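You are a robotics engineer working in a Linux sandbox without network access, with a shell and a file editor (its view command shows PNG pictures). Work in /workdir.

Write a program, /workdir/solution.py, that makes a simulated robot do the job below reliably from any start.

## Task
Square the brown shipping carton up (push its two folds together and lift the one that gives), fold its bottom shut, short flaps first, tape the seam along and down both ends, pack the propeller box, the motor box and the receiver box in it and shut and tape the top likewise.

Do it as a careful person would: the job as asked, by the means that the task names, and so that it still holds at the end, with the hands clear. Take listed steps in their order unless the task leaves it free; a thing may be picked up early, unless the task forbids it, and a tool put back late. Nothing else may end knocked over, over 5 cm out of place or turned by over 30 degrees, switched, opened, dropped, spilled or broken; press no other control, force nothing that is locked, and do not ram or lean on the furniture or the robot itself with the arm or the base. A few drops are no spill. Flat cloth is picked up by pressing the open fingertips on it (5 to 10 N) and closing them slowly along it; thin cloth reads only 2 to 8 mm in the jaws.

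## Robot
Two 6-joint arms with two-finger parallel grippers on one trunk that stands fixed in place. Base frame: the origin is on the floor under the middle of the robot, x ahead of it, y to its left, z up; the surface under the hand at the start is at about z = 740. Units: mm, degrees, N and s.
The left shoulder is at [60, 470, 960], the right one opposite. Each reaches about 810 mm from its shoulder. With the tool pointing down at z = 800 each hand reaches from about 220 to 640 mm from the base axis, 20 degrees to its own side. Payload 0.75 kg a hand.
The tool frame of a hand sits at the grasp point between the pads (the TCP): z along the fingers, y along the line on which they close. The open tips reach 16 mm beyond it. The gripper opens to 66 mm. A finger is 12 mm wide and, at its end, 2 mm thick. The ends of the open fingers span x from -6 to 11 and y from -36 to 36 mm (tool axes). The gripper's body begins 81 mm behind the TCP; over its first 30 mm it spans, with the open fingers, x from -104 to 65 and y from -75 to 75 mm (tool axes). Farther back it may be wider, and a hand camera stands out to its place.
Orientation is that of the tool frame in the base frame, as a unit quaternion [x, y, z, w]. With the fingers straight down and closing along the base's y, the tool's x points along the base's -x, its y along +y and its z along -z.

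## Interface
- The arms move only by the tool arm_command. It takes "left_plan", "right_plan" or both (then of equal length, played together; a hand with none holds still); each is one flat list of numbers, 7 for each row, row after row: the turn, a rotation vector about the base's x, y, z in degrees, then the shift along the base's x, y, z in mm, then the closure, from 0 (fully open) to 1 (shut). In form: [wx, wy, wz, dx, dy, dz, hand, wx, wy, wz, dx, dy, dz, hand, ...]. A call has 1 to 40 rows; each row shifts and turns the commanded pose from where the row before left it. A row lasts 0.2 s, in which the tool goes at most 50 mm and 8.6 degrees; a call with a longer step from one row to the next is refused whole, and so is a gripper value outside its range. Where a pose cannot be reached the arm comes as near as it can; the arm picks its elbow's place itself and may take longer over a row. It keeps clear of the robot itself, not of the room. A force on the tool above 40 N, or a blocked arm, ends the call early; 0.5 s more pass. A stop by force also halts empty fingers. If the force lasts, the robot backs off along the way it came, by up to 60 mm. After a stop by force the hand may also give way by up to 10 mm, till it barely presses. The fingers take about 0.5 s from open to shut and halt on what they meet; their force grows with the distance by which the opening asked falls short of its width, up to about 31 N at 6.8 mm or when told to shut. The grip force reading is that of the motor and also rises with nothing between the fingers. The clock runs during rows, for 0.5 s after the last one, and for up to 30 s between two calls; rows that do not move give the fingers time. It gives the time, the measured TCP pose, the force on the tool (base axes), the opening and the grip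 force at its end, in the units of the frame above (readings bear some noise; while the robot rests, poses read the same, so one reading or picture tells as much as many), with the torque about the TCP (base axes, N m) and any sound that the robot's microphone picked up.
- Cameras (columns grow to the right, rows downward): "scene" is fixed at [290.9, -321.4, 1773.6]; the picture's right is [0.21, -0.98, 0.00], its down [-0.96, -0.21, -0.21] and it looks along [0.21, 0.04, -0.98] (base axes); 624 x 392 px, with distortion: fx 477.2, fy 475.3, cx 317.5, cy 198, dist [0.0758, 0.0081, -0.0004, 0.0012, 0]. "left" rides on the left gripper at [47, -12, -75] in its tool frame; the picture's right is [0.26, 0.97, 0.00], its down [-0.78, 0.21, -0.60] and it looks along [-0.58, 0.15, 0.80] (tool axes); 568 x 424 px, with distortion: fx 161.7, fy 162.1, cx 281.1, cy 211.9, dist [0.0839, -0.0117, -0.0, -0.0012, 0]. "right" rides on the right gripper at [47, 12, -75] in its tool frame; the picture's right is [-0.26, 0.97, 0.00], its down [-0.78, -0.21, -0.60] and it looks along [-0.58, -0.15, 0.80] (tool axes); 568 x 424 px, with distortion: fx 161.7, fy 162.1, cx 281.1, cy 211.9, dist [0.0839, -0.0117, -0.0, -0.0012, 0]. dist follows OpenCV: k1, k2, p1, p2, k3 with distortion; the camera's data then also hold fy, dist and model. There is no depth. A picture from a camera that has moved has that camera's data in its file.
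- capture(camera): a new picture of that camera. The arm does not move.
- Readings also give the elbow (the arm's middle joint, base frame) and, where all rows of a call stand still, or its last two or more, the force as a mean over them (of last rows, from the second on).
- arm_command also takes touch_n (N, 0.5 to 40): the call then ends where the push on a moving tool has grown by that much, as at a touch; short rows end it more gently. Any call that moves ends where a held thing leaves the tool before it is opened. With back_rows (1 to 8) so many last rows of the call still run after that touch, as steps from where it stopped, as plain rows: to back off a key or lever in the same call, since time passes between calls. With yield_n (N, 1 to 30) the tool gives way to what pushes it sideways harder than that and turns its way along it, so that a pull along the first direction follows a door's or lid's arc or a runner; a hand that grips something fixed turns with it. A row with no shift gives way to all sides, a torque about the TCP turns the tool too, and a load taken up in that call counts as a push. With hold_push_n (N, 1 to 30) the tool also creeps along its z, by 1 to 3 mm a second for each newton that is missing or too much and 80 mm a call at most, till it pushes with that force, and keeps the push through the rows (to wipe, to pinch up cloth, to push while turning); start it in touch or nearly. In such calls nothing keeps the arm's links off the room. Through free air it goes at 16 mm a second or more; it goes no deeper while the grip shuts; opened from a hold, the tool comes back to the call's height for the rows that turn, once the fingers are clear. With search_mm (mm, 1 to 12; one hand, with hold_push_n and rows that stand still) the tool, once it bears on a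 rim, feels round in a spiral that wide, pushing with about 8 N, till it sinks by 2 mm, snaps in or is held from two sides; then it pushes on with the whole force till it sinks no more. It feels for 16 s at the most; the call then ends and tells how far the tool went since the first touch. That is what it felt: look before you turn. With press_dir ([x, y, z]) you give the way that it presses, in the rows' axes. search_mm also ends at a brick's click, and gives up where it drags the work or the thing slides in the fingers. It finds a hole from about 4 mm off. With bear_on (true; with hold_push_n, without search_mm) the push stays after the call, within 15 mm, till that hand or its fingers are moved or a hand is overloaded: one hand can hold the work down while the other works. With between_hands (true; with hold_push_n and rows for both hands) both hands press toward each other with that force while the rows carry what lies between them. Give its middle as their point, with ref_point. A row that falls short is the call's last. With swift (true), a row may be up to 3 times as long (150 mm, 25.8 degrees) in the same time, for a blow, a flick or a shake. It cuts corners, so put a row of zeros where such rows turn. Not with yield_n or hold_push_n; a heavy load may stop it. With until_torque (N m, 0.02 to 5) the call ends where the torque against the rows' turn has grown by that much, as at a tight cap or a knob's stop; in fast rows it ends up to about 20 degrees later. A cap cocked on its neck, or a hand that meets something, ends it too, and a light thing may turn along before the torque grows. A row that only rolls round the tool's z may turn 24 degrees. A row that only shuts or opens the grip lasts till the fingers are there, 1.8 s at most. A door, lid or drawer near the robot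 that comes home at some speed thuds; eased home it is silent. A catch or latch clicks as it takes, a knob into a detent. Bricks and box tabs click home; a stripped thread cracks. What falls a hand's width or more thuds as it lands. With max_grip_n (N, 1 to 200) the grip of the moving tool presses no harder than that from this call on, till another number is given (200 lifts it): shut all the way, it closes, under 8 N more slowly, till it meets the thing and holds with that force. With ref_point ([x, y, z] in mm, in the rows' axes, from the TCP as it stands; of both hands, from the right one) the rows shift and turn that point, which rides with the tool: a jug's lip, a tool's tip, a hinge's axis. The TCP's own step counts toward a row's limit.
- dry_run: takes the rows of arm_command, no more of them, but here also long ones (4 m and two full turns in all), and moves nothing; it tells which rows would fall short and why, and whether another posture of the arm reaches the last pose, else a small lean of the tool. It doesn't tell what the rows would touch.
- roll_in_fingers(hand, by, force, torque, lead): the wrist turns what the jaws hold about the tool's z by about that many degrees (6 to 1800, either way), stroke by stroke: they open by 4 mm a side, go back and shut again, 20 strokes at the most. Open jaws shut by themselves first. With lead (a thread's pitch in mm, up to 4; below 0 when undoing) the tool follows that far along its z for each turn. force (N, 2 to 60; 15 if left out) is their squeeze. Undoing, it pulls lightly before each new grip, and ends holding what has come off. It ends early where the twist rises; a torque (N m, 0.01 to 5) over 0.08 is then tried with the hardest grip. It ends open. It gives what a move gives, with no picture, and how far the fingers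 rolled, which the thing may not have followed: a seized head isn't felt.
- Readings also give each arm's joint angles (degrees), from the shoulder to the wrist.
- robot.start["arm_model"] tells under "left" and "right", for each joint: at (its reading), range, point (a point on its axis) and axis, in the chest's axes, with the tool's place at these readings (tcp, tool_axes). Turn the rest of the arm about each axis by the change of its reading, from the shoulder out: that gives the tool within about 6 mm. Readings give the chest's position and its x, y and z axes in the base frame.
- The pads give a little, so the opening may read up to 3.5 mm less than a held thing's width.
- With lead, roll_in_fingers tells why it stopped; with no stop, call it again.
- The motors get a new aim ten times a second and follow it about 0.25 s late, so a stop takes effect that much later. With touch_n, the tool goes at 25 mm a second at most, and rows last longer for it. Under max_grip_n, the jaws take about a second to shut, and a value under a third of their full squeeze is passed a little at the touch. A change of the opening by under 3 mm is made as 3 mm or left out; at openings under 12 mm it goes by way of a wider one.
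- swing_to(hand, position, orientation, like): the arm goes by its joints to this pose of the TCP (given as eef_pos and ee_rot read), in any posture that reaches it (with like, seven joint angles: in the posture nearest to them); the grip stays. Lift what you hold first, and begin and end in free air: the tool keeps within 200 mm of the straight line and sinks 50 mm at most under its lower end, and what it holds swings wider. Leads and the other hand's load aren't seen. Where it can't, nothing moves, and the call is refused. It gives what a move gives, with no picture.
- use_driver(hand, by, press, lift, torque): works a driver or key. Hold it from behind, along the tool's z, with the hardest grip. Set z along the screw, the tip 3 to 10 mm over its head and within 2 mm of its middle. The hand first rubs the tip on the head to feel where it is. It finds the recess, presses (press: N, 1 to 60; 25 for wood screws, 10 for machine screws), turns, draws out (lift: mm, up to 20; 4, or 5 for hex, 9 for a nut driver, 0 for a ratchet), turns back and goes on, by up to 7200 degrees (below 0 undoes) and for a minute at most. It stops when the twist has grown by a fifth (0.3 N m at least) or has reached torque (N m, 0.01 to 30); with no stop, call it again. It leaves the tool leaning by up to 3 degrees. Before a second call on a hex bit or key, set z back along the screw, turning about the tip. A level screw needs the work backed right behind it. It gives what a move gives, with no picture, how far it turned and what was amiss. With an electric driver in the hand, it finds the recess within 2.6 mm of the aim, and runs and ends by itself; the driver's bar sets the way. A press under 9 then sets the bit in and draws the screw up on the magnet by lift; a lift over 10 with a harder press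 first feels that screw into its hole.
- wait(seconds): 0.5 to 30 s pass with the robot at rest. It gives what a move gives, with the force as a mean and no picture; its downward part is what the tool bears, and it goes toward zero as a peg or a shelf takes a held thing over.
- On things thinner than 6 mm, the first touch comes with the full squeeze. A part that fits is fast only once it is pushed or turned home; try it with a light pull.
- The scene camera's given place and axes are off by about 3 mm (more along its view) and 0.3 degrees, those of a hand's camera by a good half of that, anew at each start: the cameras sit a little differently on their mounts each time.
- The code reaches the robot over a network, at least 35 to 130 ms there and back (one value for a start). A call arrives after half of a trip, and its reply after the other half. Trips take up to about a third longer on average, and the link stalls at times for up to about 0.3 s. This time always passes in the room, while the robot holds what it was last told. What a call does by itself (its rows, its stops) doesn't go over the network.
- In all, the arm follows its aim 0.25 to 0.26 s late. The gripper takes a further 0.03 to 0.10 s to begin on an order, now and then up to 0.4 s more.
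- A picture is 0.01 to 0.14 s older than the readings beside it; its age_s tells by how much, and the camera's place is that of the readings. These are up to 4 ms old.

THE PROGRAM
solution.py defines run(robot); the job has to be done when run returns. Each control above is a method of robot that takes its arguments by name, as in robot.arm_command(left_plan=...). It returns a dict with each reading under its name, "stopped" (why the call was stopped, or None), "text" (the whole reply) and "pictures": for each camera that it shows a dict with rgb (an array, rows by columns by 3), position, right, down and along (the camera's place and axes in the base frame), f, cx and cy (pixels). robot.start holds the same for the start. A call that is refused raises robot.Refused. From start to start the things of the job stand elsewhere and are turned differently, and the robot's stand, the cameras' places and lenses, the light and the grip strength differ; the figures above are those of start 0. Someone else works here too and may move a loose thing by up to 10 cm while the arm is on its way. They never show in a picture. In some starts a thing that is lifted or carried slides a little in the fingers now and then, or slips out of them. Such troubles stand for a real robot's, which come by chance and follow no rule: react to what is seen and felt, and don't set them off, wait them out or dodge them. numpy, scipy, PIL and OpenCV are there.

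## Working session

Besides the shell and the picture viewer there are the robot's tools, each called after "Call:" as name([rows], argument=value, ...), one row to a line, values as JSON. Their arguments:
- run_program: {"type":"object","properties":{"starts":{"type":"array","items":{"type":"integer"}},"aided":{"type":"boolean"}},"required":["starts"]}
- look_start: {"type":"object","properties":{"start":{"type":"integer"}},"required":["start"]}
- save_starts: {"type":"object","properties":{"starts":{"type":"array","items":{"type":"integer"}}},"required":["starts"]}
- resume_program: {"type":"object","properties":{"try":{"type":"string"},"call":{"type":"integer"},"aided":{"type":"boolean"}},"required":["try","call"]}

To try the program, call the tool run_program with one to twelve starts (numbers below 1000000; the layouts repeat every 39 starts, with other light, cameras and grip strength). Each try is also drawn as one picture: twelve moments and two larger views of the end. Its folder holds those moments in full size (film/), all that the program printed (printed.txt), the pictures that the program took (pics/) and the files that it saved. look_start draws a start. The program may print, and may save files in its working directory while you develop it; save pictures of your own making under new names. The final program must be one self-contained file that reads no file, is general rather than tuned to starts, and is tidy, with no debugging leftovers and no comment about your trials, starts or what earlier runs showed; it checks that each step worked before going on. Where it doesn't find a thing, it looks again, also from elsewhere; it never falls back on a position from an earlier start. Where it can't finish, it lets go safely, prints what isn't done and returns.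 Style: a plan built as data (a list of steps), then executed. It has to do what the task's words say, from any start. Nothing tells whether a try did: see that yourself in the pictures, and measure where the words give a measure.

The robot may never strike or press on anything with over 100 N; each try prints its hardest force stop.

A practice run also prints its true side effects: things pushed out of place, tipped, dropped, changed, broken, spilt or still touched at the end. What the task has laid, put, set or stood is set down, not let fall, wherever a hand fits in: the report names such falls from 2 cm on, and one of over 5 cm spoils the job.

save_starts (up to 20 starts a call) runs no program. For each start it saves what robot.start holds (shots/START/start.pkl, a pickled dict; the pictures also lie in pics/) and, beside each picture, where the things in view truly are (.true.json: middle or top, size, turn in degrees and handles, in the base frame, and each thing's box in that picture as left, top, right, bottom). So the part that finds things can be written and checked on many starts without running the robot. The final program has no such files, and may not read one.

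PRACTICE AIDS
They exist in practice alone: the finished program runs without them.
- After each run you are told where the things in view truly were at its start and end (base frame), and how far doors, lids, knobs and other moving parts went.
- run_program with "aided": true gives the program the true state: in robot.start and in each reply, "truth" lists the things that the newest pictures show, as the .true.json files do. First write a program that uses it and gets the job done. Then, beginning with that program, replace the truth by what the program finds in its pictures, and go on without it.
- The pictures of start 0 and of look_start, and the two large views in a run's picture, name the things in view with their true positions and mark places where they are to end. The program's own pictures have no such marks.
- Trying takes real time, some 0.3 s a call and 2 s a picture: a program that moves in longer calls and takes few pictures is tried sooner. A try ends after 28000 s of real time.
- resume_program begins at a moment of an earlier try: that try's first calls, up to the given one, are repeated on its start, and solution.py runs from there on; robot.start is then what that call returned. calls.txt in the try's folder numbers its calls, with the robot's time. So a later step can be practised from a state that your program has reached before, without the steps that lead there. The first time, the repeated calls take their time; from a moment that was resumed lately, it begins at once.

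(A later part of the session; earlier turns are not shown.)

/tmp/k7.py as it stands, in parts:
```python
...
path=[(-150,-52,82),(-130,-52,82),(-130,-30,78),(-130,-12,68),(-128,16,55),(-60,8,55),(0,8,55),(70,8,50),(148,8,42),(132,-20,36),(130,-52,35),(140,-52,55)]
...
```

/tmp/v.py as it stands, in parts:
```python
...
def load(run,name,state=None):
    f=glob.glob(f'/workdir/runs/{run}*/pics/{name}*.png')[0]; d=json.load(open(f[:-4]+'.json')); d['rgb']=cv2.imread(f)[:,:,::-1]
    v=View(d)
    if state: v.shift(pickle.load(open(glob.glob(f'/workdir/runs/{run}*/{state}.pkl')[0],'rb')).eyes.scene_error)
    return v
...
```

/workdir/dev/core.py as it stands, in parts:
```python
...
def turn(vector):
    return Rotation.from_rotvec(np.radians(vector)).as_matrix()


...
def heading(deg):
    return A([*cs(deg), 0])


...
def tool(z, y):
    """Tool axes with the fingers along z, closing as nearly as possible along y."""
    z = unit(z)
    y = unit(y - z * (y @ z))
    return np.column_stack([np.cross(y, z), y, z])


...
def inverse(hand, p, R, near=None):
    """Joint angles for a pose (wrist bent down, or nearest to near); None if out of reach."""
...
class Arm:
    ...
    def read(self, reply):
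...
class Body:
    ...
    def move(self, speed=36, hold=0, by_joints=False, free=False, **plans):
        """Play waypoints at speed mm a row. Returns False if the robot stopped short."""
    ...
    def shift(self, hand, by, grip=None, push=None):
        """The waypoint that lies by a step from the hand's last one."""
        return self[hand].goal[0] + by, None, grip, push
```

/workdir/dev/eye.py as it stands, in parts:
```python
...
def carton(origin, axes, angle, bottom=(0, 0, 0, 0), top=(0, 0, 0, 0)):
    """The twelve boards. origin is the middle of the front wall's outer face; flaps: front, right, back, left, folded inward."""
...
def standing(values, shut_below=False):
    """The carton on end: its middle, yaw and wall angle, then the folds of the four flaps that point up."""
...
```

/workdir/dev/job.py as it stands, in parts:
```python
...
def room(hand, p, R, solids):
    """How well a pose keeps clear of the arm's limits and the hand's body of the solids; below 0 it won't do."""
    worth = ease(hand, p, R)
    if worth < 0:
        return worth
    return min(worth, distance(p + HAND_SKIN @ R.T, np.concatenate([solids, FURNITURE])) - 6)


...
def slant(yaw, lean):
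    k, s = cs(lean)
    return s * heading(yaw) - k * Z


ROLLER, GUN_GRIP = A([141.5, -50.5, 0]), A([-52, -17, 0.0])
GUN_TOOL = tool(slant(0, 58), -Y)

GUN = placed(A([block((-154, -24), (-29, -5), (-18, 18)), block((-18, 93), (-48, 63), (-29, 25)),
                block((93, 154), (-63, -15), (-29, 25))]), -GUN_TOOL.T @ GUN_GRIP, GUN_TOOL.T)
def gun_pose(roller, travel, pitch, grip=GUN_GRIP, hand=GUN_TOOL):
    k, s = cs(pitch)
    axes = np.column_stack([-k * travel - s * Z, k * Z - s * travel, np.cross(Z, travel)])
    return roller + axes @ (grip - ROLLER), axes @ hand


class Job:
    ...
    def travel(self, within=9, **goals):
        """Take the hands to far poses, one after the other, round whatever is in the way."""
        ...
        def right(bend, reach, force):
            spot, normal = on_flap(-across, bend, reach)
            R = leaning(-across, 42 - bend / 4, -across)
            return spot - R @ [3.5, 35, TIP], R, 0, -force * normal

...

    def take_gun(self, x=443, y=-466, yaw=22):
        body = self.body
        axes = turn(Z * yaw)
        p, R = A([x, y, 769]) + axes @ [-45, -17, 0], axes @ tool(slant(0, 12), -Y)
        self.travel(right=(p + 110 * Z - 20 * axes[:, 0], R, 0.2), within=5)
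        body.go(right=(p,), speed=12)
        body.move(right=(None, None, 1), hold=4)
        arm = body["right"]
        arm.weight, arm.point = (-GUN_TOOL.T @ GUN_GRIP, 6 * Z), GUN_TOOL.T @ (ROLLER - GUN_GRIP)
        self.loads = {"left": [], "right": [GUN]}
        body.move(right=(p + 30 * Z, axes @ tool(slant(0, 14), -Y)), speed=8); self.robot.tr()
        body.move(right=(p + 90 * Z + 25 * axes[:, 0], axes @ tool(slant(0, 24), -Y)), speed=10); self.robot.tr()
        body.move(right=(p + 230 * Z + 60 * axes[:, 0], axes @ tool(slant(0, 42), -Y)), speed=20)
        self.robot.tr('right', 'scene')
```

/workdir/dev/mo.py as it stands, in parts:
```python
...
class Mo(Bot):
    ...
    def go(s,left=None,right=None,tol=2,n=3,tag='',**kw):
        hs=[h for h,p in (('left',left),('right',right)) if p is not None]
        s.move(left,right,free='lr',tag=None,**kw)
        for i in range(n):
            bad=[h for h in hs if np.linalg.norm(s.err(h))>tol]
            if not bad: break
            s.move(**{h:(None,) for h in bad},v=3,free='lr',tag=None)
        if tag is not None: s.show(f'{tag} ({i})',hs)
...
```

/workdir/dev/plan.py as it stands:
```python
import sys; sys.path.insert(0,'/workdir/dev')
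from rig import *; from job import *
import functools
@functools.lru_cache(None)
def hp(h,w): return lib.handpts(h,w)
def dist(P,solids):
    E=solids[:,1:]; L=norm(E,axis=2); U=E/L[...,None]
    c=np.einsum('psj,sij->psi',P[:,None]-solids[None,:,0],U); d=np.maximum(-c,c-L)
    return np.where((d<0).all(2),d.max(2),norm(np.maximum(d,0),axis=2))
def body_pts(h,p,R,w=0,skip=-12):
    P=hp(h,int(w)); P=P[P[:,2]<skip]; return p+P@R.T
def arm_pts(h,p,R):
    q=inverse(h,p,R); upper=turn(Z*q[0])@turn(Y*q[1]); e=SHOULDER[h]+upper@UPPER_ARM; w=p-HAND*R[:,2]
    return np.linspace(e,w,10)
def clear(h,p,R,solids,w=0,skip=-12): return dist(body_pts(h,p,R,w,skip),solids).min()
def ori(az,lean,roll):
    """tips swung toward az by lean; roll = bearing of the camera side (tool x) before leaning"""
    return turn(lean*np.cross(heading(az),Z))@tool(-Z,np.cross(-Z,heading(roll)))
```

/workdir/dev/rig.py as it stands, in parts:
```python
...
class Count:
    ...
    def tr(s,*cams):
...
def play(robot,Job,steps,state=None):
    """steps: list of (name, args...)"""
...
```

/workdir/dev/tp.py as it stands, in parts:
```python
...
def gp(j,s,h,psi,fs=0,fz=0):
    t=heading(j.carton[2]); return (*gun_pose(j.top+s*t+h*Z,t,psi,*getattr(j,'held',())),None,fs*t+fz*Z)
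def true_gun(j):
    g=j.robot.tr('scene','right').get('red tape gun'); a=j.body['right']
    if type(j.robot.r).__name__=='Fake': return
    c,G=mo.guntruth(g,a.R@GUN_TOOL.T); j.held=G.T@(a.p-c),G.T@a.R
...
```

```bash
cd /workdir; cat dev/eye.py
```

```text
from collections import namedtuple
from core import *

LONG, SHORT, FLAP, BOARD = 240.0, 170.0, 86.5, 3.5
HINGE_LONG, HINGE_SHORT = 50.5, 47.0

# ---------------------------------------------------------------- pictures


class View:
    """A picture with its camera. axes: columns right, down, along."""

    def __init__(self, picture):
        self.rgb = A(picture["rgb"], np.float32)
        self.place = A(picture["position"], float)
        self.axes = Rotation.from_matrix(np.column_stack([picture[k] for k in ("right", "down", "along")])).as_matrix()
        self.lens = A([[picture["f"], 0, picture["cx"]], [0, picture["fy"], picture["cy"]], [0, 0, 1]])
        self.dist = A(picture["dist"], float)
        tint = np.log(cv2.blur(self.rgb, (3, 3)) + 8)
        tint -= tint.mean(2, keepdims=True)
        plain = tint[(self.rgb.min(2) > 70) & (self.rgb.max(2) < 245) & (np.ptp(tint, axis=2) < 0.3)]
        if len(plain) > 500:
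            self.rgb /= np.exp(np.median(plain, 0))

    def pixels(self, points, error=np.zeros(6)):
        """Where points show, the camera being off by error (shift, then turn)."""
        local = (points - self.place - error[:3]) @ turn(error[3:]) @ self.axes
        x, y = local[:, :2].T / np.maximum(local[:, 2], 1e-3)
        k1, k2, p1, p2, _ = self.dist
        r2 = np.minimum(x * x + y * y, 5.0)
        k = 1 + k1 * r2 + k2 * r2 * r2
        bent = np.column_stack([x * k + 2 * p1 * x * y + p2 * (r2 + 2 * x * x), y * k + p1 * (r2 + 2 * y * y) + 2 * p2 * x * y])
        return bent * self.lens[[0, 1], [0, 1]] + self.lens[:2, 2]

    def within(self, pixels, margin=0):
        return ((pixels >= margin) & (pixels <= A(self.rgb.shape[1::-1]) - 1 - margin)).all(-1)

    def sample(self, pixels, image=None):
        flat = pixels.reshape(len(pixels), -1, 2).astype(np.float32)
        values = cv2.remap(self.rgb if image is None else image, flat, None, cv2.INTER_LINEAR, borderMode=cv2.BORDER_REPLICATE)
        return values.reshape(*pixels.shape[:-1], -1)

    def shift(self, error):
        self.place, self.axes = self.place + error[:3], turn(error[3:]) @ self.axes

    def plan(self, z):
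        """The picture as a map of the plane at this height, on the points of MAP."""
        pixels = self.pixels(np.dstack([MAP, np.full(MAP.shape[:2], z)]).reshape(-1, 3)).reshape(MAP.shape)
        return self.sample(pixels) * self.within(pixels)[..., None]


CELL = 4
MAP = np.dstack(np.meshgrid(np.arange(80, 840, CELL), np.arange(-860, 560, CELL), indexing="ij")).astype(float)


def best_rectangle(score, length, width, yaws):
    """Middle, yaw and worth of the rectangle that holds the most of a map's score and has the least round it."""
    reach = int(math.hypot(length, width) / 2 / CELL) + 4
    grid = CELL * np.dstack(np.mgrid[-reach:reach + 1, -reach:reach + 1])
    best = None, None, -1
    for yaw in yaws:
        beyond = (abs(grid @ turn(Z * yaw)[:2, :2]) - [length / 2, width / 2]).max(2)
        inside, border = beyond < 0, (beyond > 2) & (beyond < 14)
        worth = cv2.filter2D(score.astype(np.float32), -1, inside / inside.sum() - 0.5 * border / border.sum(),
                             borderType=cv2.BORDER_CONSTANT)
        if worth.max() > best[2]:
            best = MAP.reshape(-1, 2)[worth.argmax()], yaw, worth.max()
    return best


def warmth(rgb):
    return (rgb[..., 0] - rgb[..., 2]) / (rgb[..., 0] + rgb[..., 2] + 40)


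def brown(rgb):
    """1 for card, 0 for what is grey."""
    return np.clip(warmth(rgb) / 0.2, 0, 1.2)


def dark(rgb):
    return np.clip((120 - rgb.mean(-1)) / 60, 0, 1)


# A solid is an array of four rows: a corner and the three edges that leave it.

def entry(solids, origin, rays):
    """How far along each ray the first solid is met, in ray lengths."""
    inverses = np.linalg.inv(solids[:, 1:])
    start = np.einsum("si,sij->sj", origin - solids[:, 0], inverses)
    with np.errstate(divide="ignore", invalid="ignore"):
        pace = 1 / np.einsum("ri,sij->rsj", rays, inverses)
        low, high = -start * pace, (1 - start) * pace
    near, far = np.minimum(low, high).max(2), np.maximum(low, high).min(2)
    return np.where((near < far) & (far > 0), near, np.inf).min(1)


def rim(solids, spacing):
    """Samples along the long edges of solids: which solid, the weights of its rows, and the edge's row."""
    samples = []
    for s, solid in enumerate(solids):
        for row in (1, 2, 3):
            count = round(norm(solid[row]) / spacing)
            for corner in ((0, 0), (0, 1), (1, 0), (1, 1)):
                samples += [(s, row, 1, *np.insert(A(corner, float), row - 1, (i + 0.5) / count)) for i in range(count)]
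    samples = A(samples)
    return samples[:, 0].astype(int), samples[:, 2:], samples[:, 1].astype(int)


def block(*spans):
    """The solid between the given ends on x, y and z."""
    low, high = A(spans, float).T
    return np.vstack([low, np.diag(high - low)])


def placed(solids, p, R):
    return solids @ R.T + p * A([[1], [0], [0], [0]])


def skin(solids, spacing=16):
    index, weights, _ = rim(solids, spacing)
    return np.einsum("ni,nij->nj", weights, solids[index])


def distance(points, solids):
    lengths = norm(solids[:, 1:], axis=2)
    local = np.einsum("psj,sij->psi", points[:, None] - solids[:, 0], solids[:, 1:] / lengths[..., None])
    return norm(np.maximum(np.maximum(-local, local - lengths), 0), axis=2).min()


def seek(view, error, points, along, outward, colour, window):
    """Look across an edge, at each of its points, for where the colour ends: which were found, their pixels and normals."""
    pixels = view.pixels(points, error)
    tangent = view.pixels(points + along, error) - pixels
    tangent /= norm(tangent, axis=1, keepdims=True)
    normal = tangent[:, ::-1] * [1, -1]
    normal *= np.sign(((view.pixels(points + outward, error) - pixels) * normal).sum(1, keepdims=True))
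    offsets = np.arange(-window - 3, window + 3.5, 0.5)
    across = pixels[:, None] + offsets[:, None] * normal[:, None]
    rgb = view.sample(across[:, :, None] + A([-3, -1, 1, 3])[:, None] * tangent[:, None, None]).mean(2)
    fit = colour(rgb)
    drop = (fit[:, 1:-11] + fit[:, 3:-9] - fit[:, 9:-3] - fit[:, 11:-1]) / 2
    best = (drop * (1 - 0.4 * (offsets[6:-6] / window) ** 2)).argmax(1)
    n = np.arange(len(points))
    near = rgb[n[:, None], best[:, None] + np.arange(13)]
    inner, outer = near[:, 1], near[:, 11]
    step = inner - outer
    share = ((near[:, 2:11] - outer[:, None]) * step[:, None]).sum(2) / ((step ** 2).sum(1)[:, None] + 1)
    offset = offsets[best + 6] + (np.clip(share, 0, 1).sum(1) - 4.5) / 2
    good = (drop[n, best] > 0.4) & (outer.mean(1) > 0.3 * inner.mean(1))
    return good, (pixels + offset[:, None] * normal)[good], normal[good]


def outline(view, error, solids, samples, colour, window, hiding=None):
    """Find the solids' outline in a picture: the samples found, their pixels and normals, and how many were sought."""
    index, weights, row = samples
    points = np.einsum("ni,nij->nj", weights, solids[index])
    along = solids[index, row] / norm(solids[index, row], axis=1, keepdims=True)
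    origin = view.place + error[:3]
    rays = points - origin
    side = np.cross(rays, along)
    side *= 0.6 / np.maximum(norm(side, axis=1, keepdims=True), 1e-6)
    plus, minus = (np.isfinite(entry(solids, origin, rays + sign * side)) for sign in (1, -1))
    side[plus] *= -1
    pixels = view.pixels(points, error)
    ahead = rays @ view.axes[:, 2] > 0.4 * norm(rays, axis=1)
    keep = (plus != minus) & ahead & view.within(pixels, 4)
    keep &= ~np.isfinite(entry(solids, origin, rays + side * norm(rays, axis=1, keepdims=True) * 5 / view.lens[0, 0]))
    if hiding is not None:
        keep &= entry(hiding, origin, rays) > 1
    keep = np.flatnonzero(keep)
    if not len(keep):
        return keep, np.zeros((0, 2)), np.zeros((0, 2)), 0
    good, seen, normal = seek(view, error, points[keep], along[keep], side[keep], colour, window)
    return keep[good], seen, normal, len(keep)


Fit = namedtuple("Fit", "values share errors edges")


def match(shape, guess, spread, views, colour=brown, windows=(14, 10, 6, 4, 3, 2), spacing=9, hiding=None):
    """Fit shape(values) to its outline in views, each given as (view, how far its camera may be off in mm and degrees).

    Returns the values, the cameras' errors and the share of the outline that fits."""
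    count = len(guess)
    prior = np.r_[guess, np.zeros(6 * len(views))]
    sigma = np.r_[spread, np.repeat([doubt for _, *doubt in views], 3)] + 1e-6
    state, samples = prior.copy(), rim(shape(prior[:count]), spacing)
    for window in windows:
        errors, solids = state[count:].reshape(-1, 6), shape(state[:count])
        found = [outline(view, error, solids, samples, colour, window, hiding) for (view, *_), error in zip(views, errors)]

        def misses(x):
            solids = shape(x[:count])
            return np.concatenate([
                ((view.pixels(np.einsum("ni,nij->nj", samples[1][k], solids[samples[0][k]]), error) - seen) * normal).sum(1)
                for (view, *_), error, (k, seen, normal, _) in zip(views, x[count:].reshape(-1, 6), found)])

        miss = misses(state)
        loose = np.flatnonzero(sigma > 1e-3)
        slopes = np.column_stack([(misses(state + 0.05 * np.eye(len(state))[i]) - miss) / 0.05 for i in loose])
        step = np.zeros(len(loose))
        for scale in np.geomspace(window, max(window / 6, 0.6), 6):
            weight = 1 / (1 + ((miss + slopes @ step) / scale) ** 2) ** 2 / (2 * max(scale, 1)) ** 2
            normal_matrix = (slopes.T * weight) @ slopes + np.diag(sigma[loose] ** -2)
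            step = -np.linalg.solve(normal_matrix, slopes.T @ (weight * miss) + ((state - prior) / sigma ** 2)[loose])
        state[loose] += step
    miss = miss + slopes @ step
    match.doubt = np.zeros(len(state)); match.doubt[loose] = np.sqrt(np.diag(np.linalg.inv(normal_matrix))); match.found = found; match.miss = miss
    edges = [(np.einsum("ni,nij->nj", samples[1][k], solids[samples[0][k]]), seen, normal) for k, seen, normal, _ in found]
    return Fit(state[:count], (abs(miss) < 1.2).sum() / max(40, sum(f[3] for f in found)), state[count:].reshape(-1, 6), edges)


# ---------------------------------------------------------------- the carton

def carton_axes(yaw, rise=0):
    """Columns: along the front wall, bottom to top, front to back. rise lifts the bottom end."""
    u = heading(yaw)
    return turn(-rise * u) @ np.column_stack([u, np.cross(Z, u), Z])


def carton(origin, axes, angle, bottom=(0, 0, 0, 0), top=(0, 0, 0, 0)):
    """The twelve boards. origin is the middle of the front wall's outer face; flaps: front, right, back, left, folded inward."""
    k, s = cs(angle)
    corners = A([[-120, 0, 0], [120, 0, 0], [120 + SHORT * k, 0, SHORT * s], [-120 + SHORT * k, 0, SHORT * s]]) + BOARD * Z
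    boards = []
    for i, (start, end) in enumerate(zip(corners, np.roll(corners, -1, 0))):
        along, half = unit(end - start), (HINGE_LONG, HINGE_SHORT)[i % 2]
        inward = np.cross(along, Y)
        boards.append([start - half * Y, end - start, 2 * half * Y, -BOARD * inward])
        for sign, fold in ((-1, bottom[i]), (1, top[i])):
            k, s = cs(fold)
            boards.append([start + 3 * along + sign * half * Y, end - start - 6 * along,
                           FLAP * (sign * k * Y + s * inward), BOARD * (sign * s * Y - k * inward)])
    boards = A(boards) @ axes.T
    boards[:, 0] += origin
    return boards


def blank(values):
    x, y, yaw = values
    return carton(A([x, y, TABLE]), carton_axes(yaw), 2)


def standing(values, shut_below=False):
    """The carton on end: its middle, yaw and wall angle, then the folds of the four flaps that point up."""
    x, y, yaw, angle, *flaps = values
    axes = carton_axes(yaw, 90)
    k, s = cs(angle)
    middle = A([x, y, TABLE + HINGE_LONG + (0 if shut_below else FLAP)])
    origin = middle - axes @ [SHORT / 2 * k, 0, SHORT / 2 * s + BOARD / 2]
    return carton(origin, axes, angle, flaps, [90 * shut_below] * 4)


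# ---------------------------------------------------------------- the cameras

# Edges of the open fingers as the right hand's camera sees them (tool axes): from, to, outward.
FINGER_EDGES = A([
    [[9.1, -36.8, 12.7], [13.8, -47.2, -10.7], X], [[-2.8, -33.4, 8.8], [-7.8, -33.3, -14.8], -X],
    [[9.9, 37.1, 9.9], [14.0, 46.8, -11.4], X], [[-2.0, 32.5, 5.2], [-4.6, 32.5, -23.1], -X],
    [[5.1, -33.2, 15.7], [2.2, -33.2, 15.7], Z], [[6.4, 32.5, 15.7], [2.8, 32.5, 15.7], Z]])


def gaps(view, error, points, seen, normal):
    return ((view.pixels(points, error) - seen) * normal).sum(1)


def mount_error(hand, shots):
    """How far a hand's camera sits from its given place (tool axes), by where the fingers show."""
    start, end, outward = np.tile(FINGER_EDGES * [1, -1 if hand == "left" else 1, 1], (7, 1, 1)).swapaxes(0, 1)
    points = start + np.repeat(np.linspace(0, 1, 7), len(FINGER_EDGES))[:, None] * (end - start)
    shift = np.zeros(3)
    for window in (10, 5, 3):
        found = []
        for view, q in shots:
            p, R = forward(hand, q)
            good, *edge = seek(view, np.r_[R @ shift, 0, 0, 0], p + points @ R.T, (end - start) @ R.T / 20, outward @ R.T, dark, window)
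            found.append((view, R, p + points[good] @ R.T, *edge))
        shift = least_squares(
            lambda x: np.concatenate([gaps(view, np.r_[R @ x, 0, 0, 0], *edge) for view, R, *edge in found] + [x / 2]),
            shift, loss="soft_l1", f_scale=0.5).x
    return shift


def joint_errors(scene, shots, flat):
    """The errors of both arms' joint readings and of the scene camera that make all views of the flat carton agree."""
    middle = A([*flat[:2], TABLE])
    found = [(None, scene, None, match(blank, flat, [0, 0, 0], [(scene, 1, 0.1)], windows=(3, 2)).edges[0])]
    for hand in HANDS:
        for view, q in shots[hand]:
            fit = match(blank, flat, [0, 0, 0], [(view, 15, 4)], windows=(30, 22, 14, 8, 5, 3, 2))
            print('   view', hand, q.round(), fit.errors[0], round(fit.share, 2), len(fit.edges[0][0]))
            if fit.share > 0.4:
                found.append((hand, view, q, fit.edges[0]))
    if min(sum(entry[0] == hand for entry in found) for hand in HANDS) < 3:
        raise Trouble("the hands' cameras do not make out the flat carton")
    spread = A([1.2, 0.6, 0.6, 2.5, 2.5, 2.5] * 2 + [3, 3, 4, 0.3, 0.3, 0.3] + [20, 20, 2])

    def misses(x):
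        parts = [x / spread]
        for hand, view, q, (points, *edge) in found:
            error = x[12:18]
            if hand:
                (p0, R0), (p, R) = forward(hand, q), forward(hand, q + x[6 * HANDS.index(hand):][:6])
                error = np.r_[p + R @ R0.T @ (view.place - p0) - view.place, rotvec(R @ R0.T)]
            moved = middle + (points - middle) @ turn(Z * x[20]).T + [x[18], x[19], 0]
            miss = gaps(view, error, moved, *edge)
            parts.append(np.arcsinh(2 * miss) / (8 if hand else 4))
        return np.concatenate(parts)

    result = least_squares(misses, np.zeros(len(spread)), max_nfev=40)
    print('   bundle', result.x, np.median(abs(np.sinh(result.fun[21:] * 8) / 2)), result.nfev)
    return {"left": result.x[:6], "right": result.x[6:12], "scene": result.x[12:18]}


class Eyes:
    def __init__(self, robot, body):
        self.robot, self.body, self.scene_error, self.mounts = robot, body, np.zeros(6), {}
        for hand in HANDS:
            view, arm = View(robot.start["pictures"][hand]), body[hand]
            self.mounts[hand] = arm.R.T @ (view.place - arm.p), arm.R.T @ view.axes

    def look(self, camera="scene"):
        view = View(self.robot.capture(camera=camera)["pictures"][camera])
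        if camera == "scene":
            view.shift(self.scene_error)
        else:
            arm, (place, axes) = self.body[camera], self.mounts[camera]
            view.place, view.axes = arm.p + arm.R @ place, arm.R @ axes
        return view

    def calibrate(self, scene, shots, flat):
        for hand in HANDS:
            shift = mount_error(hand, shots[hand]); print('   mount', hand, shift)
            self.mounts[hand] = self.mounts[hand][0] + shift, self.mounts[hand][1]
            for view, q in shots[hand]:
                view.place = view.place + forward(hand, q)[1] @ shift
        errors = joint_errors(scene, shots, flat)
        self.scene_error = self.scene_error + errors["scene"]
        for hand in HANDS:
            self.body[hand].correct(errors[hand])


def find_blank(view):
    """x, y and yaw of the flat carton's front wall, or None."""
    tone = warmth(view.plan(TABLE + 10))
    middle, yaw, worth = best_rectangle((tone > 0.1) & (tone < 0.42), LONG + SHORT, 274, range(-138, -41, 3))
    fit = match(blank, [*(middle - SHORT / 2 * heading(yaw)[:2]), yaw], [15, 15, 4], [(view, 0, 0)], windows=(10, 6, 4, 3, 2))
    find_blank.info = worth, fit.share
    return fit.values if worth > 0.35 and fit.share > 0.35 else None
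```

```bash
cd /workdir; cat dev/gun.py; grep -n "def guntruth" -A22 dev/mo.py; cat dev/lay.py; ls runs | tail -20; ls runs/060_start31; cat runs/060_start31/log.txt | cut -c1-170 | tail -24
```

```text
import sys; sys.path.insert(0,'/workdir/dev')
from plan import *
from lib import boxpts, gap
ROLLER=A([141.5,-50.5,0]); GR=A([-54.5,-17,2])
T=turn(X*4.5)@turn(Y*-7.5)@turn(Z*-4.7)@tool([cs(57)[0],0,-cs(57)[1]],Y)
GP=np.vstack([boxpts((-153,-24),(-29,-5),(-18,18)),[[37.5+55*cs(a)[0],7.5+55*cs(a)[1],z] for a in range(0,360,15) for z in (-29,0,25)],[[141.5-s*165,-50.5+s*22+d,z] for s in np.linspace(0,1,12) for z in (-29,25) for d in (-10,25)]])
def gunaxes(t,psi,cant=0):
    k,s=cs(psi); gx=-(k*t+s*Z); gy=-s*t+k*Z; return np.column_stack([gx,gy,np.cross(gx,gy)])
def gunpose(ro,t,psi):
    G=gunaxes(t,psi); return ro+G@(GR-ROLLER),G@T
def gunpts(ro,t,psi):
    p,R=gunpose(ro,t,psi); return np.vstack([ro+(GP-ROLLER)@gunaxes(t,psi).T,p+hp('right',22)@R.T])
def holdpose(spot,az,lean,flip,w=66):
    R=leaning(heading(az),lean,heading(az+90)*flip); return at(spot-R@[3.5,0,TIP],spot[2]+lowest(R,w)),R
94:def guntruth(g,guess):
95-    from scipy.optimize import least_squares
96-    c=A(g['centre']); hd=A(g['handles'][0])
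97-    def f(x):
98-        G=Rot.from_rotvec(x).as_matrix()@guess
99-        return np.r_[c+G@[-93.5,-17,0]-hd,(math.degrees(math.acos(np.clip(G[2,2],-1,1)))-g['tilt'])*1.6,x*3]
100-    G=Rot.from_rotvec(least_squares(f,np.zeros(3)+.01).x).as_matrix()@guess
101-    return c,G
102-def gunrep(b,T=None):
103-    g=b.truth.get('red tape gun')
104-    if not g: return
105-    a=b.a['right']; T=guntool(57) if T is None else T; c,G=guntruth(g,a.R@T.T)
106-    print('    roller',c+G@ROLLER,'axis',np.round(G[:,2]*100),'psi %.0f'%math.degrees(math.atan2(-G[2,0],G[2,1])),'tcp in gun',G.T@(a.p-c),'slip',rotvec(G.T@a.R@T.T))
import json,glob,numpy as np
def load(s):
    T={}
    for c in ('left','right','scene'):
        d=json.load(open(f'/workdir/shots/{s}/pics/000_{c}.true.json'))
        if isinstance(d,dict): d=d['things']
        for t in d: T[t['name'].replace('brown shipping carton','c').strip()]=t
    return T
if __name__=='__main__':
  for s in range(39):
    T=load(s); f=lambda k:'%4d %4d %4d'%(*T[k]['centre'][:2],T[k]['yaw']) if k in T else ' '*14
    print('%2d'%s,'|'.join(f(k) for k in ('c','leaflet','red tape gun','propeller box','motor box','receiver box')))
041_start31
042_start31
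043_start31
044_start31
045_start31
046_start31
047_start31
048_start31
049_start31
050_start31
051_start31
052_start31
053_start31
054_start31
055_start31
056_start31
057_start31
058_start31
059_start31
060_start31
183.pkl
calls.txt
film
film.png
log.txt
pics
printed.txt
solution.py
== pick 35 -42 762 [(0, 10, 35), (0, 20, 35), (2, 35, 35), (5, 50, 35), (10, 70, 37), (20, 100, 42), (40, 150, 50), (60, 200, 56)]
   route right 1
[164 233s]  R p[392 -503 850] e[0 2 -2] r[0 0 0] F[2 -1 3] w53
[165 236s]  R p[412 -499 763] e[2 -1 1] r[0 0 0] F[-5 1 3] w53
[166 237s]  R p[412 -498 763] e[2 -1 1] r[0 0 0] F[5 -1 4] w22
    gun [ 443. -466.  769.] 21.0 tilt 0 nose -0 tcp [-40. -19.  -6.] lam 35 yax [ -0. -57.   0.]
[168 238s]  R p[412 -498 774] e[2 0 2] r[0 0 0] F[6 -2 -11] w22
    gun [ 444. -465.  778.] 22.0 tilt 4 nose -4 tcp [-41. -19.  -7.] lam 39 yax [  0. -57.  -0.]
[170 240s]  R p[410 -496 781] e[-1 2 -1] r[0 0 1] F[7 -2 -13] w22
    gun [ 441. -463.  784.] 22.0 tilt 6 nose -6 tcp [-41. -18.  -7.] lam 41 yax [  0. -57.  -1.]
[172 241s]  R p[413 -498 797] e[1 -1 0] r[0 0 0] F[0 -1 -10] w22
    gun [ 446. -465.  796.] 21.0 tilt 11 nose -11 tcp [-42. -18.  -7.] lam 46 yax [  0. -57.  -0.]
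[174 242s]  R p[416 -497 812] e[1 -1 0] r[0 0 0] F[0 -1 -10] w22
    gun [ 449. -464.  808.] 21.0 tilt 15 nose -15 tcp [-43. -19.  -7.] lam 50 yax [  0. -57.   1.]
[176 244s]  R p[420 -493 832] e[0 1 0] r[0 0 0] F[0 0 -10] w22
    gun [ 453. -460.  829.] 22.0 tilt 13 nose -13 tcp [-42. -18.  -7.] lam 50 yax [  0. -57.   0.]
[178 245s]  R p[431 -490 863] e[2 0 1] r[0 0 0] F[2 0 -9] w22
    gun [ 465. -457.  866.] 21.0 tilt 7 nose -7 tcp [-43. -19.  -8.] lam 49 yax [  0. -57.   1.]
[180 248s]  R p[448 -484 914] e[1 -1 2] r[0 0 0] F[2 -1 -10] w22
    gun [ 481. -451.  923.] 21.0 tilt 1 nose 0 tcp [-42. -19.  -9.] lam 50 yax [  0. -57.   1.]
[182 250s]  R p[467 -475 962] e[1 0 0] r[0 0 0] F[3 -1 -11] w22
    gun [ 498. -443.  976.] 22.0 tilt 7 nose 5 tcp [-42. -19.  -9.] lam 51 yax [  0. -57.   4.]
   saved 183
```

```bash
cd /workdir; ls runs/060_start31/pics | head -30; ls runs/060_start31/film; python3 - <<'E'
import cv2,glob
f=sorted(glob.glob('runs/060_start31/pics/*right.png'))
a=cv2.imread(f[0]); b=cv2.imread(f[-1])
import numpy as np
cv2.imwrite('v/a.png',cv2.resize(np.hstack([a,b]),None,fx=1.4,fy=1.4,interpolation=cv2.INTER_CUBIC))
E
```

```text
204_left.json
204_left.png
209_right.json
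209_right.png
211_right.json
211_right.png
213_right.json
213_right.png
215_right.json
215_right.png
217_right.json
217_right.png
219_right.json
219_right.png
221_right.json
221_right.png
224_right.json
224_right.png
226_right.json
226_right.png
00_182s.png
01_193s.png
02_193s.png
03_206s.png
04_206s.png
05_218s.png
06_218s.png
07_233s.png
08_233s.png
09_248s.png
10_248s.png
11_251s.png
```

View /workdir/v/a.png

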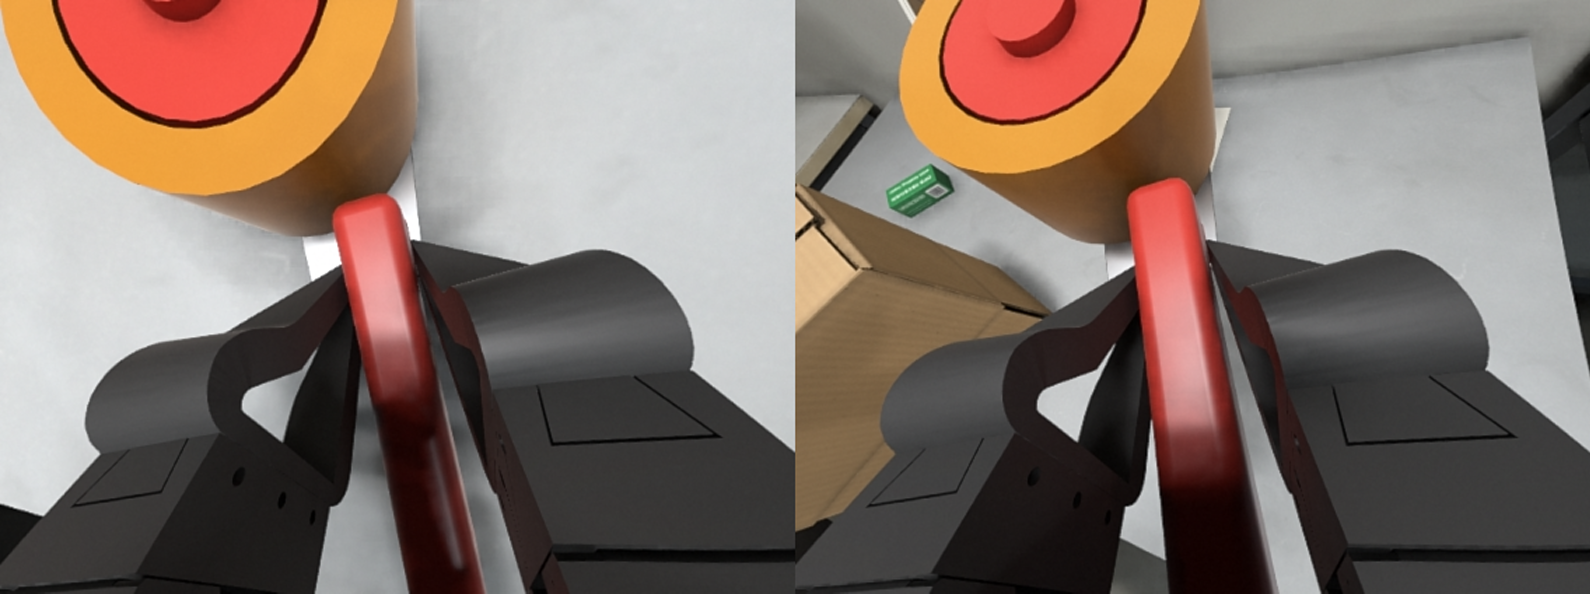

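View /workdir/runs/060_start31/film.png

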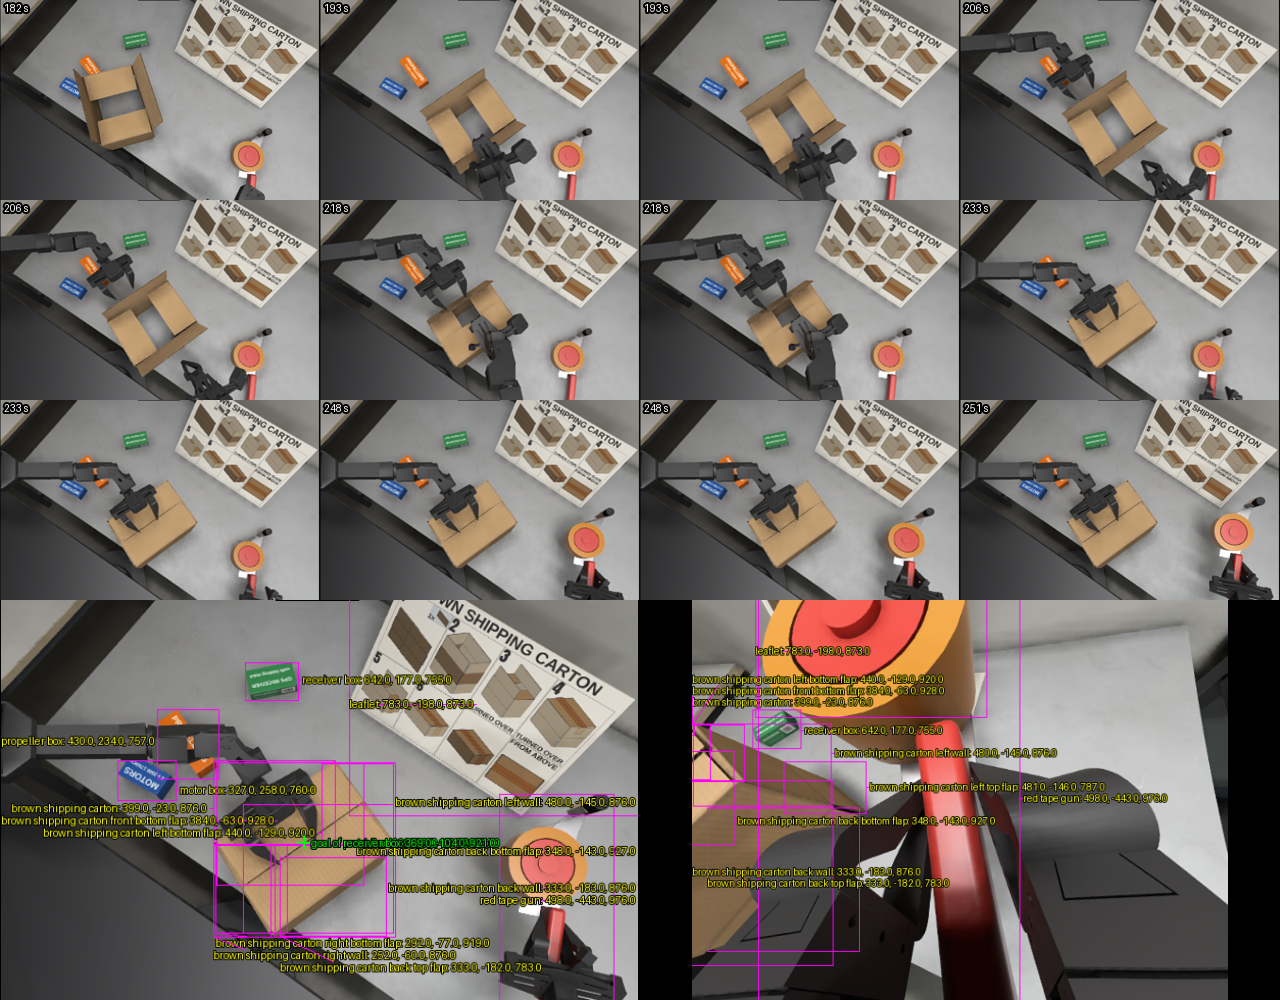

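```bash
cd /workdir; python3 - <<'E'
import re
s=open('dev/job.py').read()
s=s.replace('ROLLER, GUN_GRIP = A([141.5, -50.5, 0]), A([-52, -17, 0.0])\nGUN_TOOL = tool(slant(0, 58), -Y)','ROLLER, GUN_GRIP = A([141.5, -50.5, 0]), A([-42, -19, -8.0])\nGUN_TOOL = tool(slant(0, 50), -Y)')
i=s.index('    def take_gun')
s=s[:i]+'''    def take_gun(self, x=443, y=-466, yaw=22):
        body = self.body
        axes = turn(Z * yaw)
        p = A([x, y, 762]) + axes @ [-42, -17, 0]
        way = [(p + axes @ [ahead, 0, up], axes @ tool(slant(0, lean), -Y)) for ahead, up, lean in (
            (-20, 90, 35), (0, 0, 35), (5, 50, 35), (20, 100, 42), (60, 200, 54))]
        self.travel(right=(*way[0], 0.2), within=5)
        body.go(right=way[1], speed=12)
        body.move(right=(None, None, 1), hold=4)
        self.bear_gun()
        body.move(right=way[2:], speed=9)
        self.robot.tr('right', 'scene')

    def bear_gun(self):
        arm = self.body["right"]
        arm.weight, arm.point = (-GUN_TOOL.T @ GUN_GRIP, 6 * Z), GUN_TOOL.T @ (ROLLER - GUN_GRIP)
        self.loads = {"left": [], "right": [GUN]}
'''
open('dev/job.py','w').write(s)
E
cat /tmp/k9.py; cat > /tmp/r.py <<'E'
import sys; sys.path.insert(0,'/workdir/dev')
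from tp import *
way=[(-150,-55,88),(-135,-55,88),(-135,-20,75),(-130,15,55),(-100,8,40),(0,8,35),(120,8,30),(148,5,30),(135,-55,30),(140,-55,55)]
for top in (931,848):
  for x,y,yaw in ((369,-103,160),(380,-130,160),(380,-100,150),(380,-160,150),(400,-130,150),(400,-130,140),(400,-100,130)):
    t=heading(yaw); out=[]
    for s,h,psi in way:
        p,R=gun_pose(A([x,y,top])+s*t+h*Z,t,psi); q=inverse('right',p,R)
        out.append('%3.0f/%3.0f'%(room('right',p,R,standing([x,y,yaw,90,90,90,90,90],top<900)),q[2] if q is not None else 0))
    print(top,x,y,yaw,*out)
E
python3 /tmp/r.py
```

```text
import sys; sys.path.insert(0,'/tmp')
import k7; from k7 import *
for lam in eval(sys.argv[1]):
 k7.held=(A([-55,-16,0.]),tool(slant(0,lam),-Y))
 for top in (931,848):
  print('lam',lam,'top',top,'   y:',*range(-220,61,40))
  for az in (-165,-175,175,165,155,145,135):
   out=[]
   for cx in (340,380,420):
    row=[]
    for cy in range(-220,61,40):
      w=worth(top,cx,cy,az); row.append('   .' if w is None or w[0]<-9 else '%3d%s'%(w[0],' f'[w[1]]))
    out.append(''.join(row))
   print('%5d'%az,' | '.join(out))
931 369 -103 160  43/ 68  46/ 71  42/ 80  29/ 95  29/109  47/110  52/ 98  49/ 94  51/102  46/104
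931 380 -130 160  43/ 68  47/ 72  43/ 82  27/ 98  26/113  45/115  53/105  50/102  54/109  45/110
931 380 -100 150  47/ 76  45/ 78  39/ 83  34/ 93  40/102  56/ 97  45/ 79  41/ 73  39/ 82  55/ 90
931 380 -160 150  49/ 82  47/ 85  39/ 91  30/102  35/114  54/111  46/ 96  43/ 91  48/ 99  52/104
931 400 -130 150  48/ 73  48/ 76  40/ 83  31/ 95  35/106  52/104  48/ 89  45/ 84  45/ 92  51/ 97
931 400 -130 140  42/ 84  41/ 86  38/ 89  38/ 94  47/100  56/ 92  38/ 68  34/ 60  33/ 71  52/ 82
931 400 -100 130  36/ 90  36/ 91  39/ 89  50/ 86  55/ 86  41/ 67 -99/  0 -99/  0 -99/  0  26/ 51
848 369 -103 160  41/ 80  40/ 83  28/ 93  14/107  24/119  44/118  50/105  48/101  26/105  39/113
848 380 -130 160  43/ 80  42/ 84  29/ 95  12/110  21/123  42/124  55/112  52/108  26/113  37/119
848 380 -100 150  34/ 87  33/ 90  24/ 96  22/105  35/112  52/105  39/ 87  36/ 81  26/ 86  47/ 99
848 380 -160 150  36/ 93  35/ 96  24/104  16/115  31/124  50/119  49/103  46/ 98  26/103  44/113
848 400 -130 150  37/ 85  35/ 88  25/ 96  18/107  30/116  48/112  45/ 96  42/ 91  26/ 96  43/106
848 400 -130 140  29/ 95  28/ 97  22/101  27/106  41/110  50/100  33/ 76  29/ 69  26/ 75  47/ 91
848 400 -100 130  22/101  21/102  25/101  40/ 99  50/ 95  37/ 77  -2/ 23 -99/  0 -99/  0  30/ 63
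```

```bash
cd /workdir; cat > solution.py <<'E'
import sys; sys.path.insert(0,'/workdir/dev')
from tp import *
def prep(j):
    j.bear_gun(); print(j.carton,getattr(j,'top',0)); j.carton[:3]=369,-104,-200; j.top=A([369,-104,931.])
def approach(j):
    j.travel(right=gp(j,-160,-55,86),within=3); true_gun(j)
    j.body.go(right=gp(j,-150,-55,86)); true_gun(j)
R_=lambda *p,**k:(roll,*p)
steps=[prep,approach,R_((-137,-55,86),(-135,-55,86,6)),R_((-135,-40,84,6)),R_((-135,-25,80,6)),R_((-135,-10,72,6)),R_((-133,4,62,5)),R_((-128,16,52,2)),R_((-112,16,45),(-108,8,42,0,-10))]
def run(robot):
    play(robot,Job,steps,'060_start31/183.pkl')
E
python3 - <<'E'
import sys,pickle; sys.path.insert(0,'/workdir/dev')
from tp import *
j=pickle.load(open('/workdir/runs/060_start31/183.pkl','rb')); print(j.carton,j.top,j.body['left'].p,j.body['left'].push)
E
```

```text
[ 369.5  -99.9 -200.3   87.8   90.    90.    90.    90. ] [369.5 -99.9 931. ] [351.  -92.  944.1] [ -0.  -0. -13.]
```

Call:
resume_program(try="060_start31", call=183, aided=true)

```text
start 31: the program ran to its end; ended at 273 s after 22 calls; force stops 0; side effects: spares carton back bottom is still touched; spares gun is still touched; picture: runs/061_start31/film.png
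truly, at the start (base frame, mm): brown shipping carton middle [416.0, -46.0, 742.0], turned -87.0 degrees; propeller box middle [431.0, 207.0, 757.0], turned -108.0 degrees; brown shipping carton inside top [371.0, -48.0, 828.0], turned -87.0 degrees; motor box middle [327.0, 258.0, 760.0], turned 94.0 degrees; receiver box middle [642.0, 177.0, 755.0], turned 137.0 degrees; brown shipping carton left bottom flap middle [324.0, -15.0, 749.0], turned to 0.0 degrees (shut 90.0, open 0.0); brown shipping carton front bottom flap middle [322.0, -50.0, 742.0], turned to 0.0 degrees (shut 90.0, open 0.0); brown shipping carton left wall middle [414.0, -11.0, 749.0], turned to 2.0 degrees (shut 90.0, open 0.0); brown shipping carton back bottom flap middle [330.0, -220.0, 752.0], turned to 0.0 degrees (shut 90.0, open 0.0); brown shipping carton left top flap middle [504.0, -6.0, 749.0], turned to 0.0 degrees (shut 90.0, open 0.0); brown shipping carton back wall middle [424.0, -215.0, 752.0], turned to 178.0 degrees (shut 90.0, open 0.0); brown shipping carton front top flap middle [510.0, -41.0, 742.0], turned to 0.0 degrees (shut 90.0, open 0.0); brown shipping carton back top flap middle [518.0, -211.0, 752.0], turned to 0.0 degrees (shut 90.0, open 0.0)
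truly, at the end (base frame, mm): brown shipping carton middle [399.0, -23.0, 876.0], turned 160.0 degrees; propeller box middle [430.0, 234.0, 757.0], turned -109.0 degrees; brown shipping carton inside top [369.0, -104.0, 921.0], turned 160.0 degrees; motor box middle [327.0, 258.0, 760.0], turned 94.0 degrees; receiver box middle [642.0, 177.0, 755.0], turned 137.0 degrees; brown shipping carton front bottom flap middle [384.0, -63.0, 927.0], turned to 90.4 degrees (shut 90.0, open 0.0); brown shipping carton back bottom flap middle [348.0, -142.0, 927.0], turned to 90.5 degrees (shut 90.0, open 0.0); brown shipping carton right bottom flap middle [291.0, -77.0, 917.0], turned to 98.2 degrees (shut 90.0, open 0.0); red tape gun middle [408.0, -123.0, 1071.0], turned -21.0 degrees; brown shipping carton left bottom flap middle [440.0, -129.0, 920.0], turned to 93.6 degrees (shut 90.0, open 0.0); brown shipping carton back wall middle [333.0, -183.0, 876.0], turned to 92.3 degrees (shut 90.0, open 0.0); brown shipping carton right wall middle [252.0, -60.0, 876.0], turned to 87.7 degrees (shut 90.0, open 0.0); brown shipping carton left wall middle [480.0, -145.0, 876.0], turned to 87.7 degrees (shut 90.0, open 0.0); brown shipping carton back top flap middle [333.0, -182.0, 783.0], turned to 0.8 degrees (shut 90.0, open 0.0)
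truly, parts that move: brown shipping carton left bottom flap turns from 90 (shut) to 0 (open) degrees: 0 at the start, 0 to 93.6 on the way, 93.6 at the end; brown shipping carton front bottom flap turns from 90 (shut) to 0 (open) degrees: 0 at the start, 0 to 90.4 on the way, 90.4 at the end; brown shipping carton left wall turns from 90 (shut) to 0 (open) degrees: 2 at the start, 2 to 87.7 on the way, 87.7 at the end; brown shipping carton back bottom flap turns from 90 (shut) to 0 (open) degrees: 0 at the start, 0 to 90.5 on the way, 90.5 at the end; brown shipping carton left top flap turns from 90 (shut) to 0 (open) degrees: 0 at the start, -1 to 0 on the way, -0.9 at the end; brown shipping carton back wall turns from 90 (shut) to 0 (open) degrees: 178 at the start, 92.3 to 178 on the way, 92.3 at the end; brown shipping carton front top flap turns from 90 (shut) to 0 (open) degrees: 0 at the start, 0 to 0 on the way, 0 at the end; brown shipping carton back top flap turns from 90 (shut) to 0 (open) degrees: 0 at the start, 0 to 0.9 on the way, 0.8 at the end
```

```bash
cd /workdir; dev/L
```

```text
/workdir/runs/061_start31
== prep
[ 369.5  -99.9 -200.3   87.8   90.    90.    90.    90. ] [369.5 -99.9 931. ]
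   saved 183
== approach
   route right 3
[184 258s]  R p[537 -154 1061] e[-3 3 0] r[0 0 1] F[-11 -4 -8] w22
[185 259s]  R p[541 -158 1063] e[2 -1 2] r[0 0 0] F[-11 -5 -9] w22
    truth [399.0, -23.0, 876.0] 160.0 90 BBF=90 fBF=89 LBF=94 RBF=95 BW=92 LW=88 RW=88
    roller [ 517. -168.  868.] [-161.1    9.   -63.1] psi 85 cant 1 tcp [-52. -15. -13.] slip [ 3.  1. -1.]
[188 260s]  R p[535 -149 1062] e[0 2 -10] r[0 1 0] F[17 7 0] w22
[189 262s]  R p[535 -152 1072] e[0 -1 0] r[-1 0 0] F[8 2 -6] w22
    truth [399.0, -23.0, 876.0] 160.0 90 BBF=90 fBF=89 LBF=94 RBF=95 BW=92 LW=88 RW=88
    roller [ 512. -155.  877.] [-151.8   -1.3  -54. ] psi 86 cant 0 tcp [-51. -15. -12.] slip [-2.  1. -1.]
   saved 191
== roll (-137, -55, 86) (-135, -55, 86, 6)
[192 263s]  R p[517 -143 1070] e[-4 3 -1] r[0 0 2] F[21 6 0] w22
    truth [399.0, -23.0, 876.0] 160.0 90 BBF=90 fBF=89 LBF=94 RBF=95 BW=92 LW=88 RW=88
    roller [ 495. -148.  875.] [-133.3   -1.3  -56.4] psi 85 cant -0 tcp [-51. -14. -12.] slip [ 1.  1. -2.]
   saved 193
== roll (-135, -40, 84, 6)
[194 265s] [('heard', 'rip')] R p[508 -139 1085] e[-6 5 -2] r[0 0 2] F[9 1 -8] w22
    truth [399.0, -23.0, 876.0] 160.0 90 BBF=90 fBF=89 LBF=94 RBF=95 BW=92 LW=88 RW=88
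    roller [ 498. -147.  889.] [-135.9   -3.4  -42.3] psi 82 cant 0 tcp [-51. -15. -11.] slip [-1.  1. -3.]
   saved 195
== roll (-135, -25, 80, 6)
[196 266s]  R p[495 -132 1101] e[-6 7 -1] r[0 -1 2] F[19 5 0] w22
    truth [399.0, -23.0, 876.0] 160.0 90 BBF=90 fBF=89 LBF=94 RBF=95 BW=92 LW=88 RW=88
    roller [ 498. -144.  905.] [-134.8   -6.2  -26. ] psi 78 cant 0 tcp [-52. -15. -10.] slip [-1.  1. -3.]
   saved 197
== roll (-135, -10, 72, 6)
[198 267s]  R p[471 -124 1116] e[-5 6 1] r[0 0 2] F[17 7 0] w22
    truth [399.0, -23.0, 876.0] 160.0 90 BBF=90 fBF=89 LBF=94 RBF=95 BW=92 LW=88 RW=88
    roller [ 498. -146.  923.] [-135.3   -4.6   -8.2] psi 70 cant 1 tcp [-51. -14. -10.] slip [ 0.  1. -3.]
   saved 199
== roll (-133, 4, 62, 5)
[200 269s] [('heard', 'rip')] R p[430 -106 1127] e[-12 12 6] r[1 0 2] F[11 8 2] w22
    truth [399.0, -23.0, 876.0] 160.0 90 BBF=90 fBF=89 LBF=94 RBF=95 BW=92 LW=88 RW=88
    roller [ 485. -133.  942.] [-119.5  -12.3   10.8] psi 61 cant 0 tcp [-50. -14. -10.] slip [-0.  1. -3.]
   saved 201
== roll (-128, 16, 52, 2)
[202 271s]  R p[402 -101 1122] e[-6 4 2] r[1 1 0] F[9 10 -1] w22
    truth [399.0, -23.0, 876.0] 160.0 90 BBF=90 fBF=89 LBF=94 RBF=95 BW=92 LW=88 RW=88
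    roller [ 480. -137.  947.] [-115.2   -6.9   16.3] psi 53 cant 0 tcp [-50. -15.  -9.] slip [-0.  1. -1.]
   saved 203
== roll (-112, 16, 45) (-108, 8, 42, 0, -10)
[204 273s] [('heard', 'rip')] R p[368 -98 1091] e[5 -10 -3] r[-1 0 0] F[2 -2 7] w22
    truth [399.0, -23.0, 876.0] 160.0 90 BBF=90 fBF=90 LBF=94 RBF=98 BW=92 LW=88
    roller [ 478. -153.  941.] [-119.2    9.2   10.5] psi 40 cant 2 tcp [-49. -14.  -9.] slip [-1.  1. -3.]
   saved 205
```

```bash
cd /workdir; cat >> dev/tp.py <<'E'
def hop(j,by=-66,s=0,f=14):
    b=j.body; n=heading(j.carton[2]+90); u=heading(j.carton[2]); d=by*n+s*u
    b.move(left=[b.shift('left',0,None,NO_PUSH),b.shift('left',18*Z),b.shift('left',18*Z+d),b.shift('left',d),b.shift('left',d,None,-f*Z)],speed=14); j.robot.tr()
R_=lambda *p,**k:(roll,*p)
E
cat > solution.py <<'E'
import sys; sys.path.insert(0,'/workdir/dev')
from tp import *
steps=[R_((-90,8,40,2,-11)),hop,R_((-30,8,38,3,-11)),R_((40,8,36,3,-11)),R_((105,8,33,3,-11)),R_((125,8,30,3,-8)),R_((142,6,30,2,-2),(148,-8,30,0,0)),R_((135,-15,30,-6,-2)),R_((135,-35,30,-7,-3)),R_((135,-60,30,-7,-3))]
def run(robot):
    play(robot,Job,steps,'061_start31/205.pkl')
E
```

```text
(no output)
```

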